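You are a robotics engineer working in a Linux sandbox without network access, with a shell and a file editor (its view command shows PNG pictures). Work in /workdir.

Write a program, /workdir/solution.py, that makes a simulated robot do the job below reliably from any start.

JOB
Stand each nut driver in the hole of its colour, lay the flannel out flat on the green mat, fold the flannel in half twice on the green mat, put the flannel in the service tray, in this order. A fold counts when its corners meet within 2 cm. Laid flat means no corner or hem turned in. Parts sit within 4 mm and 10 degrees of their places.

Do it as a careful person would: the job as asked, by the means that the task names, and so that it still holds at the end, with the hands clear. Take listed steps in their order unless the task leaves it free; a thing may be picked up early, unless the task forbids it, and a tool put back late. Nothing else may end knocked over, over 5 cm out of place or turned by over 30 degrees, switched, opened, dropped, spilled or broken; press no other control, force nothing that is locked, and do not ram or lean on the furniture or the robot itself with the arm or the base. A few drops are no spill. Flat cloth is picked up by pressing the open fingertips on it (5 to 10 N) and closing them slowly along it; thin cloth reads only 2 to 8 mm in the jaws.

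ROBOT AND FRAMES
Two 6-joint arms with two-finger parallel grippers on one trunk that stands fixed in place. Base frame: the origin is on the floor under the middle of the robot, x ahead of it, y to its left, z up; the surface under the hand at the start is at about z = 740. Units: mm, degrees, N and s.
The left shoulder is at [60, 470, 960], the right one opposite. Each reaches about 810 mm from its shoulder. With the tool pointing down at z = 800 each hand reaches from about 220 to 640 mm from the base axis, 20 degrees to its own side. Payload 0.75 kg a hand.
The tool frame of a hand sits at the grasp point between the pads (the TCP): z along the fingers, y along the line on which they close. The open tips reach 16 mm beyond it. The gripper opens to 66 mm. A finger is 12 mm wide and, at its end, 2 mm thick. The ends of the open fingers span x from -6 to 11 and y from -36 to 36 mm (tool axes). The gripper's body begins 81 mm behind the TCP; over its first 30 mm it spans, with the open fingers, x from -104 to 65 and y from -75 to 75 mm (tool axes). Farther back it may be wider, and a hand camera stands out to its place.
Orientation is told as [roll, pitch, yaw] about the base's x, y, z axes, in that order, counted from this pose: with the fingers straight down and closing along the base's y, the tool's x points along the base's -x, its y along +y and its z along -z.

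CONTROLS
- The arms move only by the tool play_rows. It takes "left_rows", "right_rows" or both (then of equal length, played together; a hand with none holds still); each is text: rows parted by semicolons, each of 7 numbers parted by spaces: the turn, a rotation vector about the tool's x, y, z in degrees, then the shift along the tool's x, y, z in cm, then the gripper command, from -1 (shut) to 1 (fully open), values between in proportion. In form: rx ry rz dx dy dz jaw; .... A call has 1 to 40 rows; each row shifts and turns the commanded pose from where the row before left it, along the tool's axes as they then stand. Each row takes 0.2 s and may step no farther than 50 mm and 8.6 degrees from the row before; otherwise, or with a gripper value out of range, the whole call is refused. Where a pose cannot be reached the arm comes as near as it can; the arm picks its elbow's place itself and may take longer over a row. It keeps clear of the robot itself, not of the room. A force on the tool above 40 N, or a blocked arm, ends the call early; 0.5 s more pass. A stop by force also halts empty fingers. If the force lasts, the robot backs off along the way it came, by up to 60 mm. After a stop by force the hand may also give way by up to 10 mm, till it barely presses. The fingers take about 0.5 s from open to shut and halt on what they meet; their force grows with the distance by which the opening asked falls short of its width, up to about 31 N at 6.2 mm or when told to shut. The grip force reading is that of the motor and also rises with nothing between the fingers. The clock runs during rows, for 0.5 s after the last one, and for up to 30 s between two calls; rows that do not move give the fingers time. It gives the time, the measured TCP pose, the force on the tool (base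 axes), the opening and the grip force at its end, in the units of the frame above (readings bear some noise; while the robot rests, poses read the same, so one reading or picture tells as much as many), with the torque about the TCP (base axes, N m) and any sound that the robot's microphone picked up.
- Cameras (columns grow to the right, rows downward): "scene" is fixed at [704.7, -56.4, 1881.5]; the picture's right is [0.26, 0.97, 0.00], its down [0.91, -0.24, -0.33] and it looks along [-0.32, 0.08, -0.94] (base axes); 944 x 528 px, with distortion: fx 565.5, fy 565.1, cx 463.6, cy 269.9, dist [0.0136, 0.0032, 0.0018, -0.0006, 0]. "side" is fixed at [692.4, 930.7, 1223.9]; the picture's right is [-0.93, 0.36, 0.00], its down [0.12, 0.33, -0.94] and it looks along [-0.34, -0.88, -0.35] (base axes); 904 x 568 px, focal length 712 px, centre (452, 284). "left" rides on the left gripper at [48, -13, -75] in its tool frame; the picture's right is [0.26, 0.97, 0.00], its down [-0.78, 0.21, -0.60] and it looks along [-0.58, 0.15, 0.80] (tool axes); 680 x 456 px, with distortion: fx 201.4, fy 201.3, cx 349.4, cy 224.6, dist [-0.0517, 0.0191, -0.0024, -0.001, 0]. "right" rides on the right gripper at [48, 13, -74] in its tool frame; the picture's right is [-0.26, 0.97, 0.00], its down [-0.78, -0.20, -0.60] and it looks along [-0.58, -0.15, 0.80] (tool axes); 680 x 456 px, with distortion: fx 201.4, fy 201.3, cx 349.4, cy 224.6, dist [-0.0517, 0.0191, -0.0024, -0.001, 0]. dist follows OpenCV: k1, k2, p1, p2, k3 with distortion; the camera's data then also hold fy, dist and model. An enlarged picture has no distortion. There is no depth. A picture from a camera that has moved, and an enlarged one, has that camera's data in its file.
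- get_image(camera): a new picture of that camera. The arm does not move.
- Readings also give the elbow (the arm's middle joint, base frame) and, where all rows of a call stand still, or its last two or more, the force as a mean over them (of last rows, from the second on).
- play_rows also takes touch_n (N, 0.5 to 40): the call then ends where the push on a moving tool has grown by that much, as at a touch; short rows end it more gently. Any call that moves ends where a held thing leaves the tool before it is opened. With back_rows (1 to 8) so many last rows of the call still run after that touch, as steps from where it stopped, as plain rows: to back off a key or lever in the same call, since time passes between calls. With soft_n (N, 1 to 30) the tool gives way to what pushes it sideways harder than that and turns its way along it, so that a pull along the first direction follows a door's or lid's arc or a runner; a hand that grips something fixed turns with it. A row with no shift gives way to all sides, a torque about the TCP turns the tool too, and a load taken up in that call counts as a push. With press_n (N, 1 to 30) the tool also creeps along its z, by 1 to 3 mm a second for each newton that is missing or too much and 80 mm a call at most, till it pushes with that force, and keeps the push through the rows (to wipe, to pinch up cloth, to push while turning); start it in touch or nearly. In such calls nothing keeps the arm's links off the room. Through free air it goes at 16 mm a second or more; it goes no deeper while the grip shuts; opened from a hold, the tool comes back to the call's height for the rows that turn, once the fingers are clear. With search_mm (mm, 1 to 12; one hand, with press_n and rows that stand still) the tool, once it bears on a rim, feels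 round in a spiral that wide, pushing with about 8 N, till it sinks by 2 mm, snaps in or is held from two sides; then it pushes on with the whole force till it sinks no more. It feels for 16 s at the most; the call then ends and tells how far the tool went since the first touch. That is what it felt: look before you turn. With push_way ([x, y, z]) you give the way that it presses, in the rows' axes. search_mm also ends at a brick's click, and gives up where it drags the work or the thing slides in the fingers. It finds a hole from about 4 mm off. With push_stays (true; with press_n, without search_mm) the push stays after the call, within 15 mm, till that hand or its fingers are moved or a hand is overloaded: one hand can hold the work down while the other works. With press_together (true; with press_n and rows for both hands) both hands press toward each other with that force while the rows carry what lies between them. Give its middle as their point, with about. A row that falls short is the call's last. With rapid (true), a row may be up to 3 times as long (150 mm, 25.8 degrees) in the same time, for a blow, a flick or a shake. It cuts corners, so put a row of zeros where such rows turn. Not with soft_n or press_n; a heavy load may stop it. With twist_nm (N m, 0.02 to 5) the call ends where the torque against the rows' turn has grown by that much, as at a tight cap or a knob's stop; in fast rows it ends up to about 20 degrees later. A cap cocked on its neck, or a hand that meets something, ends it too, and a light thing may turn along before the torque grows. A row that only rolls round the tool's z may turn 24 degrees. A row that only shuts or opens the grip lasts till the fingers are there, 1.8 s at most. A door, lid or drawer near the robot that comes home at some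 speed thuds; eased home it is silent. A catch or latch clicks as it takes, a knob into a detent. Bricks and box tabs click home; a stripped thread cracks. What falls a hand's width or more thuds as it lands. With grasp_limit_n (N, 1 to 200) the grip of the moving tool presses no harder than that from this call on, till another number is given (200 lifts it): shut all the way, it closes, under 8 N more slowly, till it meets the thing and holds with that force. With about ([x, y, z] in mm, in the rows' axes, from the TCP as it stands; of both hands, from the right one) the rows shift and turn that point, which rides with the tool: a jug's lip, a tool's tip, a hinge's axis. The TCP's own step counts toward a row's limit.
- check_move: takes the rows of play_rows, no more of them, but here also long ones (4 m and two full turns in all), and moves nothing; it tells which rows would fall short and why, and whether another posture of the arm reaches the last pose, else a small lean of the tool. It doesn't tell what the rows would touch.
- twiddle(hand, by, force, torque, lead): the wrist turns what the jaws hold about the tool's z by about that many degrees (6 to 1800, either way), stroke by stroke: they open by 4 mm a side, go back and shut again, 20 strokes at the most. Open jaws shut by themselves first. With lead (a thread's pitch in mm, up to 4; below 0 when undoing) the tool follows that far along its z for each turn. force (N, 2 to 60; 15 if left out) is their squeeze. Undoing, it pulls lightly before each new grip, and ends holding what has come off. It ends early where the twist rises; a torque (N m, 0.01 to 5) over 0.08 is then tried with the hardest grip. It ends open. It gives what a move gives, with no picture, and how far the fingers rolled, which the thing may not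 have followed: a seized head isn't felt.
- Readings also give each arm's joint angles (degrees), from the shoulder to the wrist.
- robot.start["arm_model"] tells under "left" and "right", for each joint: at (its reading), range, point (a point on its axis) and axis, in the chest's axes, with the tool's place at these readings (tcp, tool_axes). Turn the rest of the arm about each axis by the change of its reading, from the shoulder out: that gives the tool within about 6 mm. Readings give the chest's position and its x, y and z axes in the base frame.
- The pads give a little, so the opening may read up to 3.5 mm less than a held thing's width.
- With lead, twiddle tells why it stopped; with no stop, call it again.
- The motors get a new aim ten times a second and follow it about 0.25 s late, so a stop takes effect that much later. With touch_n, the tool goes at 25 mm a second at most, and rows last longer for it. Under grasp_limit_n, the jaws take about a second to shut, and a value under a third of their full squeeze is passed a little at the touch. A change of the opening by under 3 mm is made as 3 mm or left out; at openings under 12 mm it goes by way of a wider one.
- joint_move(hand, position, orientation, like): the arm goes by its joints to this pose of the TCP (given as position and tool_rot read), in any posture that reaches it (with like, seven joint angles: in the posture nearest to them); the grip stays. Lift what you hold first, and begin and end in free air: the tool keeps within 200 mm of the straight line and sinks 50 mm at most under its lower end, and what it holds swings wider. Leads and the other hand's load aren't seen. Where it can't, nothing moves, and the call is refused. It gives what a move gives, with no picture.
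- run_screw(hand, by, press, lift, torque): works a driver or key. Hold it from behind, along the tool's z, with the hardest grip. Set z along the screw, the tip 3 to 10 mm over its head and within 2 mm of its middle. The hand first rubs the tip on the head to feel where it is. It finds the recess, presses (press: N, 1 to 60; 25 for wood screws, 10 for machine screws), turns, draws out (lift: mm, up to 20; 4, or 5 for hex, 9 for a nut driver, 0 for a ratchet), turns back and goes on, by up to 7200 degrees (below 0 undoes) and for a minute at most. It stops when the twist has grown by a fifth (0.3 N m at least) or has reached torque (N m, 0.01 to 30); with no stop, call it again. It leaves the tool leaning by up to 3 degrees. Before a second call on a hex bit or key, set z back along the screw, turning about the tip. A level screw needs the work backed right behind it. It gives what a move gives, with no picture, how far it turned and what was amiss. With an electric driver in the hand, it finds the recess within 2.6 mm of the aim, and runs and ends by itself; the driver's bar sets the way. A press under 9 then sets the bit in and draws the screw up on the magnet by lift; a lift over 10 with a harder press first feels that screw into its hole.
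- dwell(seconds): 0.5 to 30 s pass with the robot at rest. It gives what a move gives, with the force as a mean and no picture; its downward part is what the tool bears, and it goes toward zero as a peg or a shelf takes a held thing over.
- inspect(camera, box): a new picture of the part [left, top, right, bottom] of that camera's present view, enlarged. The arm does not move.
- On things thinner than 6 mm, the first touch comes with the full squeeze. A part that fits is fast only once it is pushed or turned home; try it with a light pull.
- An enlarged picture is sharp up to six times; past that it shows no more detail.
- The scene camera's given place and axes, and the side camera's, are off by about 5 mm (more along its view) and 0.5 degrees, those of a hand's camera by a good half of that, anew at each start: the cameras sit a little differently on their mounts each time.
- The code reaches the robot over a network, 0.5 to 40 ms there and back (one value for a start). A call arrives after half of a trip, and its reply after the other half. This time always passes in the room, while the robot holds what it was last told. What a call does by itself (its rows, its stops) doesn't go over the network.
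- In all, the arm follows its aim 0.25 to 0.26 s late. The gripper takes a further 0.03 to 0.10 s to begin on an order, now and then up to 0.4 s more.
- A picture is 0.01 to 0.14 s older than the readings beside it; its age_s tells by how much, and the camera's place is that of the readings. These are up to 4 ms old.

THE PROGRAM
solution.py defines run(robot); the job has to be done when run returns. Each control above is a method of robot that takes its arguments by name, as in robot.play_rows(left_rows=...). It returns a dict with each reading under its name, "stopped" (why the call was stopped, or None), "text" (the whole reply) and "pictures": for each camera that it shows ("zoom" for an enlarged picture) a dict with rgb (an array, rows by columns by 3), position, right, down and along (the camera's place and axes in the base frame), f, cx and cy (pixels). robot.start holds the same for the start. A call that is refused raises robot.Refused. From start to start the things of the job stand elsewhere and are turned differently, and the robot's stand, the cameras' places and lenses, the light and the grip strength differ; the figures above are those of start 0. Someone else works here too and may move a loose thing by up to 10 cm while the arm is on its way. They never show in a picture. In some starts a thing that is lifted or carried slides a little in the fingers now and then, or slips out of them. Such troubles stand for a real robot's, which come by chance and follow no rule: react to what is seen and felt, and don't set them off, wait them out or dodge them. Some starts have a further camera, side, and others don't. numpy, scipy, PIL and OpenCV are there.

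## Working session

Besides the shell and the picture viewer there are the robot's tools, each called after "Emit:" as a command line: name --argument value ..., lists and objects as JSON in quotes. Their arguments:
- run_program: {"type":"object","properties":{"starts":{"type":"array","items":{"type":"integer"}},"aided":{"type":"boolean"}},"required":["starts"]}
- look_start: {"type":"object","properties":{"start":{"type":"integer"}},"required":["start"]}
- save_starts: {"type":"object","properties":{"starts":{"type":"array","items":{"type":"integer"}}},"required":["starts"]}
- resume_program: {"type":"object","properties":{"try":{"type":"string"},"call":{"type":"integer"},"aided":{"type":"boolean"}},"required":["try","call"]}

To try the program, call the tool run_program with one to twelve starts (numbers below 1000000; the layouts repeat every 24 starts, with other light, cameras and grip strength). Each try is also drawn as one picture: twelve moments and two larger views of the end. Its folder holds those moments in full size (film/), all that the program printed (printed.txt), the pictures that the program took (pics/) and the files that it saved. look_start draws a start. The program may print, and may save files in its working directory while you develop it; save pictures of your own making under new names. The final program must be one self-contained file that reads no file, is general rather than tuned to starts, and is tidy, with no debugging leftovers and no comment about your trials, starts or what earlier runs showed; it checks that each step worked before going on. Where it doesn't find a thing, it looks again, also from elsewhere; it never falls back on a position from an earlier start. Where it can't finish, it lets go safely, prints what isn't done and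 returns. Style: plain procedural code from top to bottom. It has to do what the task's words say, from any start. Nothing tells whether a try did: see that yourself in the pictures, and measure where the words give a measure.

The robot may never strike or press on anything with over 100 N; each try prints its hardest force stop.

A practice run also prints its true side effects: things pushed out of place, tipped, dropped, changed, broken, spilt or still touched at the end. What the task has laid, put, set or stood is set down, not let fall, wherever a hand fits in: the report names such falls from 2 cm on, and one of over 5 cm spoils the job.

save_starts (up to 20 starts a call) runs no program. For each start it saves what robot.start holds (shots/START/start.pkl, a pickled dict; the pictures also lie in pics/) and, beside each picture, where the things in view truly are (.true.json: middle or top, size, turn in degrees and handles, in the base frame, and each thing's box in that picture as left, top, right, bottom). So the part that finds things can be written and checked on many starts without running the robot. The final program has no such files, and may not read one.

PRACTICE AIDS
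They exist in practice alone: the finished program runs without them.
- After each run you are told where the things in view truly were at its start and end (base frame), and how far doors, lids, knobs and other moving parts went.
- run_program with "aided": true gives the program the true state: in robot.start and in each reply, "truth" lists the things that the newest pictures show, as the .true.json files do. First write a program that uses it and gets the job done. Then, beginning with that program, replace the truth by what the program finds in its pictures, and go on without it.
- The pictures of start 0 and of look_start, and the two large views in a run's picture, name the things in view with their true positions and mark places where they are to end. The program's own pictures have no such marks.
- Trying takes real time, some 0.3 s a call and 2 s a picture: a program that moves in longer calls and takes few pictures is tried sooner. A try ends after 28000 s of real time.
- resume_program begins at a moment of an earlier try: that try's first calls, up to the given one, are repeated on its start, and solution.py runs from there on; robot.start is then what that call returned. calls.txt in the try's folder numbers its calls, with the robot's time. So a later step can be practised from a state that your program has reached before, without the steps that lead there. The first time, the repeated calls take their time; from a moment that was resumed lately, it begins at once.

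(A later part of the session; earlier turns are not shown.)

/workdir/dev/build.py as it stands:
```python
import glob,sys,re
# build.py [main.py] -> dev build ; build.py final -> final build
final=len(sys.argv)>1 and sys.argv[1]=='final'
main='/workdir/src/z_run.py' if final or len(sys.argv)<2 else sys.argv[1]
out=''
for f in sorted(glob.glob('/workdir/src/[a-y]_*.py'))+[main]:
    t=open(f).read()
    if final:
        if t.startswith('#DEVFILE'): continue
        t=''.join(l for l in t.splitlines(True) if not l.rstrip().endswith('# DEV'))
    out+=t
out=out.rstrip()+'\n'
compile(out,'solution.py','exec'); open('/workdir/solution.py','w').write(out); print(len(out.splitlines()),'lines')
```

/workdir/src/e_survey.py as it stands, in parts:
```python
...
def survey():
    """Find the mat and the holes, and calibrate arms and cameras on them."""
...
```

```bash
cd /workdir
for s in 0 2 3 5 7 14; do echo "== $s"; grep -E "^(look|ring|tip|searched|FAILED|touched|RESULT)|TEXT" runs/010_start$s/log.txt | grep -v "force on the tool changed" | sed -E 's/namespace\(score=np.float[0-9]*\(([0-9.]{4})[0-9]*\), middle=array\(/\1/g; s/heading=np.float64\((-?[0-9]+\.[0-9])[0-9]*\)\)/\1/g; s/  +/ /g; s/(left|right) joints allow[^]]*\]//g' | cut -c1-330 | awk '/^look black/{n++; if(n>1)next} /^look/{printf "\n%s %s",$2,$NF; next} {printf " %s;",$0}'; echo; done
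```

```text
== 0

black None FAILED black; FAILED black;
blue -0.8 ring blue [531.9 204.3] [ 1. -0.3]; tip [0.4 0.9 3.9]; tip [-0.6 0.1 -9. ];  TEXT  the left tool went since the first touch: [-6.2, -1.3, -1.3]; searched tip [ -1.3 -1.9 -53.8];
green -1.0 ring green [531.6 256.3] None; tip [-0.5 0.2 3.9]; tip [ 0.1 1.9 -48.3];
yellow 0.5 ring yellow [531.3 308.4] [ 0.3 -0.5]; tip [-1. 0.1 4.5]; tip [ 0.7 -0.7 -47.3];
orange 0.2 ring orange [531.1 360.5] None; tip [-0.7 0.1 4.2]; tip [ -1. 0.4 -48.5];
red None FAILED red;
red None FAILED red; RESULT [('red', 756.0, 90), ('ora', 813.0, 0), ('yel', 813.0, 0), ('gre', 813.0, 0), ('blu', 813.0, 0), ('bla', 756.0, 90)];
== 2
 FAILED black; FAILED black;
blue -0.7 ring blue [537.4 2.3] [-0.1 -0.8]; tip [-0.3 -2.9 5.6]; tip [ 4.2 -4.1 -2. ];  TEXT  the left tool went since the first touch: [-4.2, -0.4, -2.1]; searched tip [ 7.6 -8.3 -3.6];
green -1.2 ring green [537.6 54.3] [-0. -0.6]; tip [0.5 0.3 3.6]; tip [ 0.8 -0.6 1.6];  TEXT  the left tool went since the first touch: [0.5, 1.3, -47.7] stopped in row 3 (left hand): it sank and bears again, or is held from two sides; the commanded pose is now the measured one; searched tip [ 6.2 -0.6 -50.9];
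yellow 0.0 touched [-0.7 2.6 -0.9]; ring yellow [537.8 106.4] [-0. -0.4]; tip [ 0.6 -0.5 4.6]; tip [ 0.1 0.9 -47.7];
orange -0.3 ring orange [538.1 158.5] [-0.4 -0.3]; tip [-0.4 -0.3 3.9]; tip [ -0.6 0.6 -47.8];
red 8.2 ring red [538. 210.6] None; tip [ 0.1 -0.7 5.6]; tip [ 0.8 -0.8 -46.6]; RESULT [('red', 813.0, 0), ('ora', 813.0, 0), ('yel', 813.0, 0), ('gre', 813.0, 2), ('blu', 786.0, 119), ('bla', 756.0, 90)];
== 3
 FAILED black; FAILED black;
blue None
blue None
blue None
blue None FAILED blue;
blue None
blue None
blue None
blue None FAILED blue;
green -1.1 ring green [587.9 303.7] [ 1.7 -1.1]; tip [0.5 0.5 4.6]; tip [ 3.1 -1.6 -2.7];  TEXT  the left tool went since the first touch: [-2.9, 5.0, -1.4]; searched tip [ 8.8 0.9 -3.4];
yellow -0.1  TEXT  stopped in row 12 (left hand): the held thing left the tool; the commanded pose is now the measured one; FAILED yellow;
yellow -64.2
yellow -64.7 ring yellow [588.2 355.7] [ 1.4 -0.7]; tip [0.4 0.1 5.2]; tip [ 4.8 -0.4 -7.7];  TEXT  the left tool went since the first touch: [-5.7, -0.6, -13.2] stopped in row 3 (left hand): it sank and bears again, or is held from two sides; the commanded pose is now the measured one; searched tip [ 6.4 -1.6 -20.6]; tip [ 11.5 -1.8 -33.3];
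orange -0.3 ring orange [588.6 407.7] None; tip [0.1 0.6 4.4]; tip [ 4.9 -0.1 -1.8];  TEXT  the left tool went since the first touch: [-6.5, -8.3, -1.6]; searched tip [ 7.3 -5. -2.6];  TEXT left hand out of reach, approached as far as the arm can: row 1 (row 1: the arm can't take that pose from this posture; short by 0.0 mm and 3.0 degrees) ;
red -16.7
red -16.5 ring red [588.6 459.8] None; tip [0. 0.2 4.8]; tip [ -0.6 -0.6 -48.1]; RESULT [('red', 813.0, 0), ('ora', 768.0, 100), ('yel', 808.0, 90), ('gre', 782.0, 115), ('blu', 756.0, 90), ('bla', 756.0, 90)];
== 5

black None FAILED black; FAILED black;
blue -1.7 ring blue [634.9 150.2] [-2.5 -2.6]; tip [-0.4 -0.5 4.9]; tip [ 4.5 -3. -3.8];  TEXT  the left tool went since the first touch: [-8.2, -1.4, -1.8]; searched tip [ 4.9 -6.4 -5.2];  TEXT left hand out of reach, approached as far as the arm can: row 1 (row 1: the arm can't take that pose from this posture; short by 0.0 mm and 4.0 degrees) ;
green -1.9 ring green [635.2 202.3] None; tip [-0.2 0.8 3.1]; tip [-1. 2.1 -3.5];  TEXT  the left tool went since the first touch: [3.5, 0.0, -0.4]; searched tip [ 3.1 1.8 -51.5];
yellow -0.5 ring yellow [635.8 254.5] [-3. -2.2]; tip [ 1. -1.1 5.6]; tip [ 3.5 -1. -2.2];  TEXT  the left tool went since the first touch: [-5.4, -1.3, -1.9]; searched tip [ 6.4 -3.2 -3.2];  TEXT left hand out of reach, approached as far as the arm can: row 1 (row 1: the arm can't take that pose from this posture; short by 0.0 mm and 3.0 degrees) ;
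orange -0.7 ring orange [636.3 306.7] None; tip [ 0. -1.3 3.8]; tip [ -1. -1.4 -46.9];
red -8.7 ring red [636.2 358.6] None; tip [-0.3 0.9 5.2]; tip [ -1.3 -0.4 -47.9]; RESULT [('red', 813.0, 0), ('ora', 813.0, 0), ('yel', 756.0, 90), ('gre', 813.0, 0), ('blu', 756.0, 90), ('bla', 756.0, 90)];
== 7
 FAILED black; FAILED black;
blue -0.4 ring blue [681.3 157.9] [-0.4 0.2]; tip [ 0. -0.2 2.1]; tip [-1.2 -0.6 -0.7];  TEXT  the left tool went since the first touch: [-6.8, -0.7, -1.9]; searched tip [ 2.4 -5. -5.7];
green -0.9 ring green [681. 209.9] None; tip [-0.7 1.7 2.3]; tip [ 3.1 -1.7 -4.2];  TEXT  the left tool went since the first touch: [-5.9, -1.7, -1.7]; searched tip [ 6.9 -7.5 -5.2];
yellow -1.7 touched [ 5.2 -5.5 13.3]; FAILED yellow;
yellow -3.8 ring yellow [680.7 262.1] [-0.6 0.2]; tip [0.2 0.6 4.2]; tip [ -1.3 0.5 -48.2];
orange 0.1 ring orange [680.6 314.1] [-0.7 -0.1]; tip [-0. -0.1 4.2]; tip [ -0.4 0.1 -48. ];
red 23.9
red 23.8 ring red [680.1 366.1] None; tip [-0.7 0.1 3.1]; tip [ -1.2 -0.3 -47.9]; RESULT [('red', 813.0, 0), ('ora', 813.0, 0), ('yel', 813.0, 0), ('gre', 782.0, 115), ('blu', 756.0, 90), ('bla', 756.0, 90)];
== 14

black None  TEXT left hand out of reach, approached as far as the arm can: row 15 (row 15: the arm can't take that pose from this posture; short by 18.0 mm and 2.0 degrees) ;
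```

```bash
cd /workdir; ls; ls src dev runs | head -120; wc -l src/*.py
```

```text
dev
pics
runs
shots
solution.py
src
start0
dev:
arm.py
base.py
build.py
calib.py
calib2.py
calib_res.pkl
cols.py
lib.py
m0.jpg
m1.jpg
m1.py
m2.jpg
m2.py
m3.jpg
mont.py
montage.py
t1.py
t2.py
t3.py
t4.py
t5.py
t6.py
v.jpg
v2.jpg

runs:
003_start0
004_start0
005_start0
006_start0
007_start0
007_start1
007_start2
007_start3
007_start5
007_start6
008_start0
008_start10
008_start14
009_start0
010_start0
010_start1
010_start10
010_start14
010_start18
010_start2
010_start20
010_start3
010_start5
010_start7

src:
a_geometry.py
b_cameras.py
c_landmarks.py
d_motion.py
e_survey.py
f_drivers.py
g_standing.py
y_dev.py
  187 src/a_geometry.py
  115 src/b_cameras.py
  233 src/c_landmarks.py
  250 src/d_motion.py
   67 src/e_survey.py
  157 src/f_drivers.py
   83 src/g_standing.py
   27 src/y_dev.py
 1119 total
```

```bash
cd /workdir; cat src/a_geometry.py src/b_cameras.py
```

```text
"""Stand six nut drivers in their holes, then spread, fold and stow a flannel.

Units are mm, degrees and N in the robot's base frame. A pose is a pair (position, axes).
"""
import time, pickle  # DEV
from types import SimpleNamespace

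import cv2
import numpy as np
from scipy import ndimage
from scipy.optimize import least_squares, linear_sum_assignment
from scipy.spatial.transform import Rotation

HANDS = ("left", "right")
UP = np.array([0.0, 0.0, 1.0])
FINGERS_DOWN = np.diag([-1.0, 1.0, -1.0])

# The arms.
SHOULDER = {"left": np.array([60.0, 470.0, 960.0]), "right": np.array([60.0, -470.0, 960.0])}
JOINT_SIGN = {"left": np.array([-1, 1, 1, -1, 1, -1]), "right": np.ones(6)}
JOINT_LOW = np.array([-170.0, -100.0, 22.0, -171.0, -101.0, -171.0])
JOINT_HIGH = np.array([170.0, 68.6, 172.0, 171.0, 122.0, 171.0])
UPPER_ARM, FOREARM, WRIST = np.array([59.5, 0.0, 300.0]), 300.0, 199.75
TIP = np.array([5.0, 0.0, 16.0])  # between the fingertips, in the tool's axes
FULLY_OPEN = 66.0

# The workplace. The tray's x runs from its near wall to its rail, from the row of holes.
TABLE_Z = 740.0
MAT_HALF = np.array([200.0, 235.0])
RAIL_Z, TRAY_FLOOR_Z = 798.0, 746.0
TRAY_OUTSIDE = ((-267.0, -165.0), (25.0, 165.0))
TRAY_INSIDE = ((-259.0, -157.0), (-25.0, 157.0))
HOLE_PITCH, RING_RADIUS = 52.0, 16.0

S = SimpleNamespace()  # what the program knows of the robot and the room


class Trouble(Exception):
    """A step could not be carried out."""


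# ---------------------------------------------------------------- geometry

def unit(v):
    v = np.asarray(v, float)
    return v / (np.linalg.norm(v, axis=-1, keepdims=True) + 1e-12)


def length(v):
    return np.linalg.norm(v, axis=-1)


def at_height(xy, z):
    xy = np.asarray(xy, float)[..., :2]
    return np.concatenate([xy, np.full(xy.shape[:-1] + (1,), float(z))], -1)


def heading(v):
    return np.degrees(np.arctan2(v[1], v[0]))


def direction(angle):
    return np.array([np.cos(np.radians(angle)), np.sin(np.radians(angle))])


def across(v):
    return np.array([-v[1], v[0]])


def wrap(angle, period=360.0):
    return (angle + period / 2) % period - period / 2


def turned(vector):
    return cv2.Rodrigues(np.radians(np.asarray(vector, float)))[0]


def turn_of(axes):
    return Rotation.from_matrix(axes).as_rotvec(degrees=True)


def about_z(angle):
    c, s = direction(angle)
    return np.array([[c, -s, 0.0], [s, c, 0.0], [0.0, 0.0, 1.0]])


def about_y(angle):
    c, s = direction(angle)
    return np.array([[c, 0.0, s], [0.0, 1.0, 0.0], [-s, 0.0, c]])


def tool_axes(yaw, lean=0.0):
    """Fingers down and closing across the yaw, their tips leaning toward the yaw."""
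    return about_z(yaw) @ about_y(-lean) @ FINGERS_DOWN


def to_frame(frame, xy):
    """Base coordinates into those of a flat frame (x, y, yaw)."""
    return (np.asarray(xy, float)[..., :2] - frame[:2]) @ about_z(frame[2])[:2, :2]


def from_frame(frame, xy):
    return frame[:2] + np.asarray(xy, float)[..., :2] @ about_z(frame[2])[:2, :2].T


def within(frame, box, xy, margin=0.0):
    local = to_frame(frame, xy)
    return np.all((local > np.subtract(box[0], margin)) & (local < np.add(box[1], margin)), -1)


# ---------------------------------------------------------------- kinematics
# An arm's model holds six offsets of its joints, the shift of its base and the base's tilt.
# Without one, the fitted model is meant; AS_READ gives the pose that the robot reports.

AS_READ = np.zeros(11)
TCP = np.zeros(3)


def arm_chain(hand, q, model=None):
    """The tool's pose, with the axes of the six joints and a point on each."""
    model = S.model[hand] if model is None else model
    q, shoulder = q + model[:6], SHOULDER[hand] + model[6:9]
    waist = turned([model[9], model[10], 0]) @ about_z(q[0])
    fore = waist @ about_y(q[1] + q[2])
    roll = fore @ about_z(q[3])
    axes = roll @ about_y(q[4]) @ about_z(q[5])
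    elbow = shoulder + waist @ about_y(q[1]) @ UPPER_ARM
    wrist = elbow + FOREARM * fore[:, 2]
    spins = np.array([waist[:, 2], waist[:, 1], waist[:, 1], fore[:, 2], roll[:, 1], axes[:, 2]])
    return wrist + WRIST * axes[:, 2], axes, spins, np.array([shoulder, shoulder, elbow, wrist, wrist, wrist])


def tool_pose(hand, q, point=TCP, model=None):
    position, axes = arm_chain(hand, q, model)[:2]
    return position + axes @ point, axes


def solve_near(hand, place, axes, near, point=TIP, freedom=8.0, model=None):
    """Joint angles close to `near` that bring a point of the tool to a place.

    The orientation gives way at the joints' ends and where the wrist is straight.
    """
    low, high = (JOINT_LOW, JOINT_HIGH) if model is None else (JOINT_LOW - 30, JOINT_HIGH + 30)
    q = np.clip(near, low, high)
    for _ in range(25):
        position, now, spins, points = arm_chain(hand, q, model)
        position = position + now @ point
        slope = np.vstack([np.radians(np.cross(spins, position - points).T) * 8, spins.T, np.eye(6) / freedom])
        error = np.r_[(place - position) * 8, turn_of(axes @ now.T), (near - q) / freedom]
        step = np.linalg.lstsq(slope, error, rcond=None)[0]
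        stuck = ((q >= high) & (step > 0)) | ((q <= low) & (step < 0))
        if stuck.any():
            step = np.linalg.lstsq(slope * ~stuck, error, rcond=None)[0]
        size = np.abs(step).max()
        q = np.clip(q + step * min(1.0, 12.0 / (size + 1e-9)), low, high)
        if size < 0.01:
            break
    return q


def postures(hand, place, axes, point=TIP, margin=0.0):
    """All joint angles within the joints' ranges that give exactly this pose."""
    model = S.model[hand]
    level = turned([-model[9], -model[10], 0])
    wrist = level @ (place - axes @ (point + WRIST * UP) - SHOULDER[hand] - model[6:9])
    upper = length(UPPER_ARM)
    cosine = (wrist @ wrist - upper ** 2 - FOREARM ** 2) / (2 * upper * FOREARM)
    if abs(cosine) > 1:
        return []
    bend, crank = np.degrees(np.arccos(cosine)), heading(UPPER_ARM[[2, 0]])
    q1, q3 = heading(wrist), bend + crank
    q2 = heading([wrist[2], length(wrist[:2])]) - heading([upper, 0] + FOREARM * direction(bend)) - crank
    rest = (about_z(q1) @ about_y(q2 + q3)).T @ level @ axes
    q4, q6 = heading(rest[:2, 2]), heading([-rest[2, 0], rest[2, 1]])
    q5 = np.degrees(np.arccos(np.clip(rest[2, 2], -1, 1)))
    found = wrap(np.array([[q1, q2, q3, q4, q5, q6], [q1, q2, q3, q4 + 180, -q5, q6 + 180]]) - model[:6])
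    return [q for q in found if np.all((q > JOINT_LOW + margin) & (q < JOINT_HIGH - margin))]


def bearing(hand, place):
    return heading(np.asarray(place)[:2] - SHOULDER[hand][:2])


def distance_from(hand, place):
    return length(np.asarray(place)[..., :2] - SHOULDER[hand][:2])


# ---------------------------------------------------------------- cameras

def project(camera, points):
    d = np.asarray(points, float) - camera["position"]
    depth = np.maximum(d @ camera["along"], 1e-3)
    x, y = d @ camera["right"] / depth, d @ camera["down"] / depth
    k = camera.get("dist")
    if k is not None:
        r2 = np.minimum(x * x + y * y, 9.0)
        gain = 1 + k[0] * r2 + k[1] * r2 ** 2 + k[4] * r2 ** 3
        x, y = (x * gain + 2 * k[2] * x * y + k[3] * (r2 + 2 * x * x),
                y * gain + k[2] * (r2 + 2 * y * y) + 2 * k[3] * x * y)
    return np.stack([camera["cx"] + camera["f"] * x,
                     camera["cy"] + camera.get("fy", camera["f"]) * y], -1)


def sight_lines(camera, pixels):
    lens = np.array([[camera["f"], 0, camera["cx"]],
                     [0, camera.get("fy", camera["f"]), camera["cy"]], [0, 0, 1]])
    dist = np.zeros(5) if camera.get("dist") is None else np.asarray(camera["dist"], float)
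    xy = cv2.undistortPointsIter(np.asarray(pixels, float).reshape(-1, 1, 2), lens, dist,
                                 None, None, (3, 30, 1e-6)).reshape(-1, 2)
    return unit(xy[:, :1] * camera["right"] + xy[:, 1:] * camera["down"] + camera["along"])


def meet_level(origin, rays, z):
    """Where sight lines meet a level plane; those that miss it end far away."""
    return origin + rays * ((origin[2] - z) / np.maximum(-rays[..., 2:], 1e-3))


def in_picture(camera, points, border=2):
    pixels = project(camera, points)
    height, width = camera["rgb"].shape[:2]
    return np.all((pixels > border) & (pixels < np.array([width, height]) - 1 - border), -1)


def sample(image, pixels):
    grid = np.clip(np.asarray(pixels, np.float32), -9, 9999)
    values = cv2.remap(image, grid.reshape(len(grid), -1, 2), None, cv2.INTER_LINEAR)
    return values.reshape(grid.shape[:-1] + image.shape[2:])


def top_view(camera, centre, half, z, cell=1.0):
    """The picture laid on a level plane: colours, places and validity, indexed by x, y."""
    half = np.broadcast_to(half, 2)
    xs, ys = (centre[i] + np.arange(-half[i], half[i] + cell / 2, cell) for i in (0, 1))
    places = at_height(np.stack(np.meshgrid(xs, ys, indexing="ij"), -1), z)
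    image = camera["rgb"].astype(np.float32)
    blur = 0.4 * cell * camera["f"] / length(at_height(centre, z) - camera["position"])
    if blur > 0.5:
        image = cv2.GaussianBlur(image, (0, 0), blur)
    return sample(image, project(camera, places)), places[..., :2], in_picture(camera, places)


def tint(rgb):
    """Red and blue against green, on a log scale: free of the brightness."""
    level = np.log(np.asarray(rgb, np.float32) + 8)
    return np.stack([level[..., 0] - level[..., 1], level[..., 2] - level[..., 1]], -1)


def shifted(camera, rotation, shift):
    moved = dict(camera, position=rotation @ camera["position"] + shift)
    for key in ("right", "down", "along"):
        moved[key] = rotation @ camera[key]
    return moved


def camera_error(name, reading, model, mount):
    """The rigid motion from a camera's given pose to its true one."""
    if name not in HANDS:
        rotation, given = turned(mount[3:]), S.lens[name]["position"]
        return rotation, given + mount[:3] - rotation @ given
    given, given_axes = tool_pose(name, reading, S.lens[name]["position"], AS_READ)
    place, axes = tool_pose(name, reading, S.lens[name]["position"] + mount[:3], model)
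    rotation = axes @ turned(mount[3:]) @ given_axes.T
    return rotation, place - rotation @ given


def corrected(name, picture, reading):
    return shifted(picture, *camera_error(name, reading, S.model.get(name), S.mount[name]))


def camera_at(name, q=None):
    """A camera as it truly stands, with its arm at these joint angles."""
    if name not in HANDS:
        return corrected(name, S.lens[name], None)
    place, axes = tool_pose(name, q, TCP, AS_READ)
    return corrected(name, shifted(S.lens[name], axes, place), q)


def take_picture(name):
    picture = S.robot.get_image(camera=name)["pictures"][name]
    record(name, corrected(name, picture, S.reading.get(name)))  # DEV
    return corrected(name, picture, S.reading.get(name))


def take_close_up(name, points):
    """An enlarged picture that holds these points, as far as the camera sees them."""
    camera = camera_at(name, S.reading.get(name))
    size = np.array(camera["rgb"].shape[1::-1], float)
    pixels = np.clip(project(camera, points), 0, size)
    low, high = pixels.min(0), pixels.max(0)
    half = np.maximum((high - low) / 2, size / 14)
    middle = np.clip((low + high) / 2, half, size - half)
    box = [int(round(v)) for v in np.r_[middle - half, middle + half]]
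    reply = S.robot.inspect(camera=name, box=box)
    S.truth = reply.get("truth")  # DEV
    record(name + "z", corrected(name, reply["pictures"]["zoom"], S.reading.get(name)))  # DEV
    return corrected(name, reply["pictures"]["zoom"], S.reading.get(name))


def square_round(centre, half, z):
    return at_height(centre[:2] + half * np.array([[-1, -1], [1, -1], [1, 1], [-1, 1]]), z)
```

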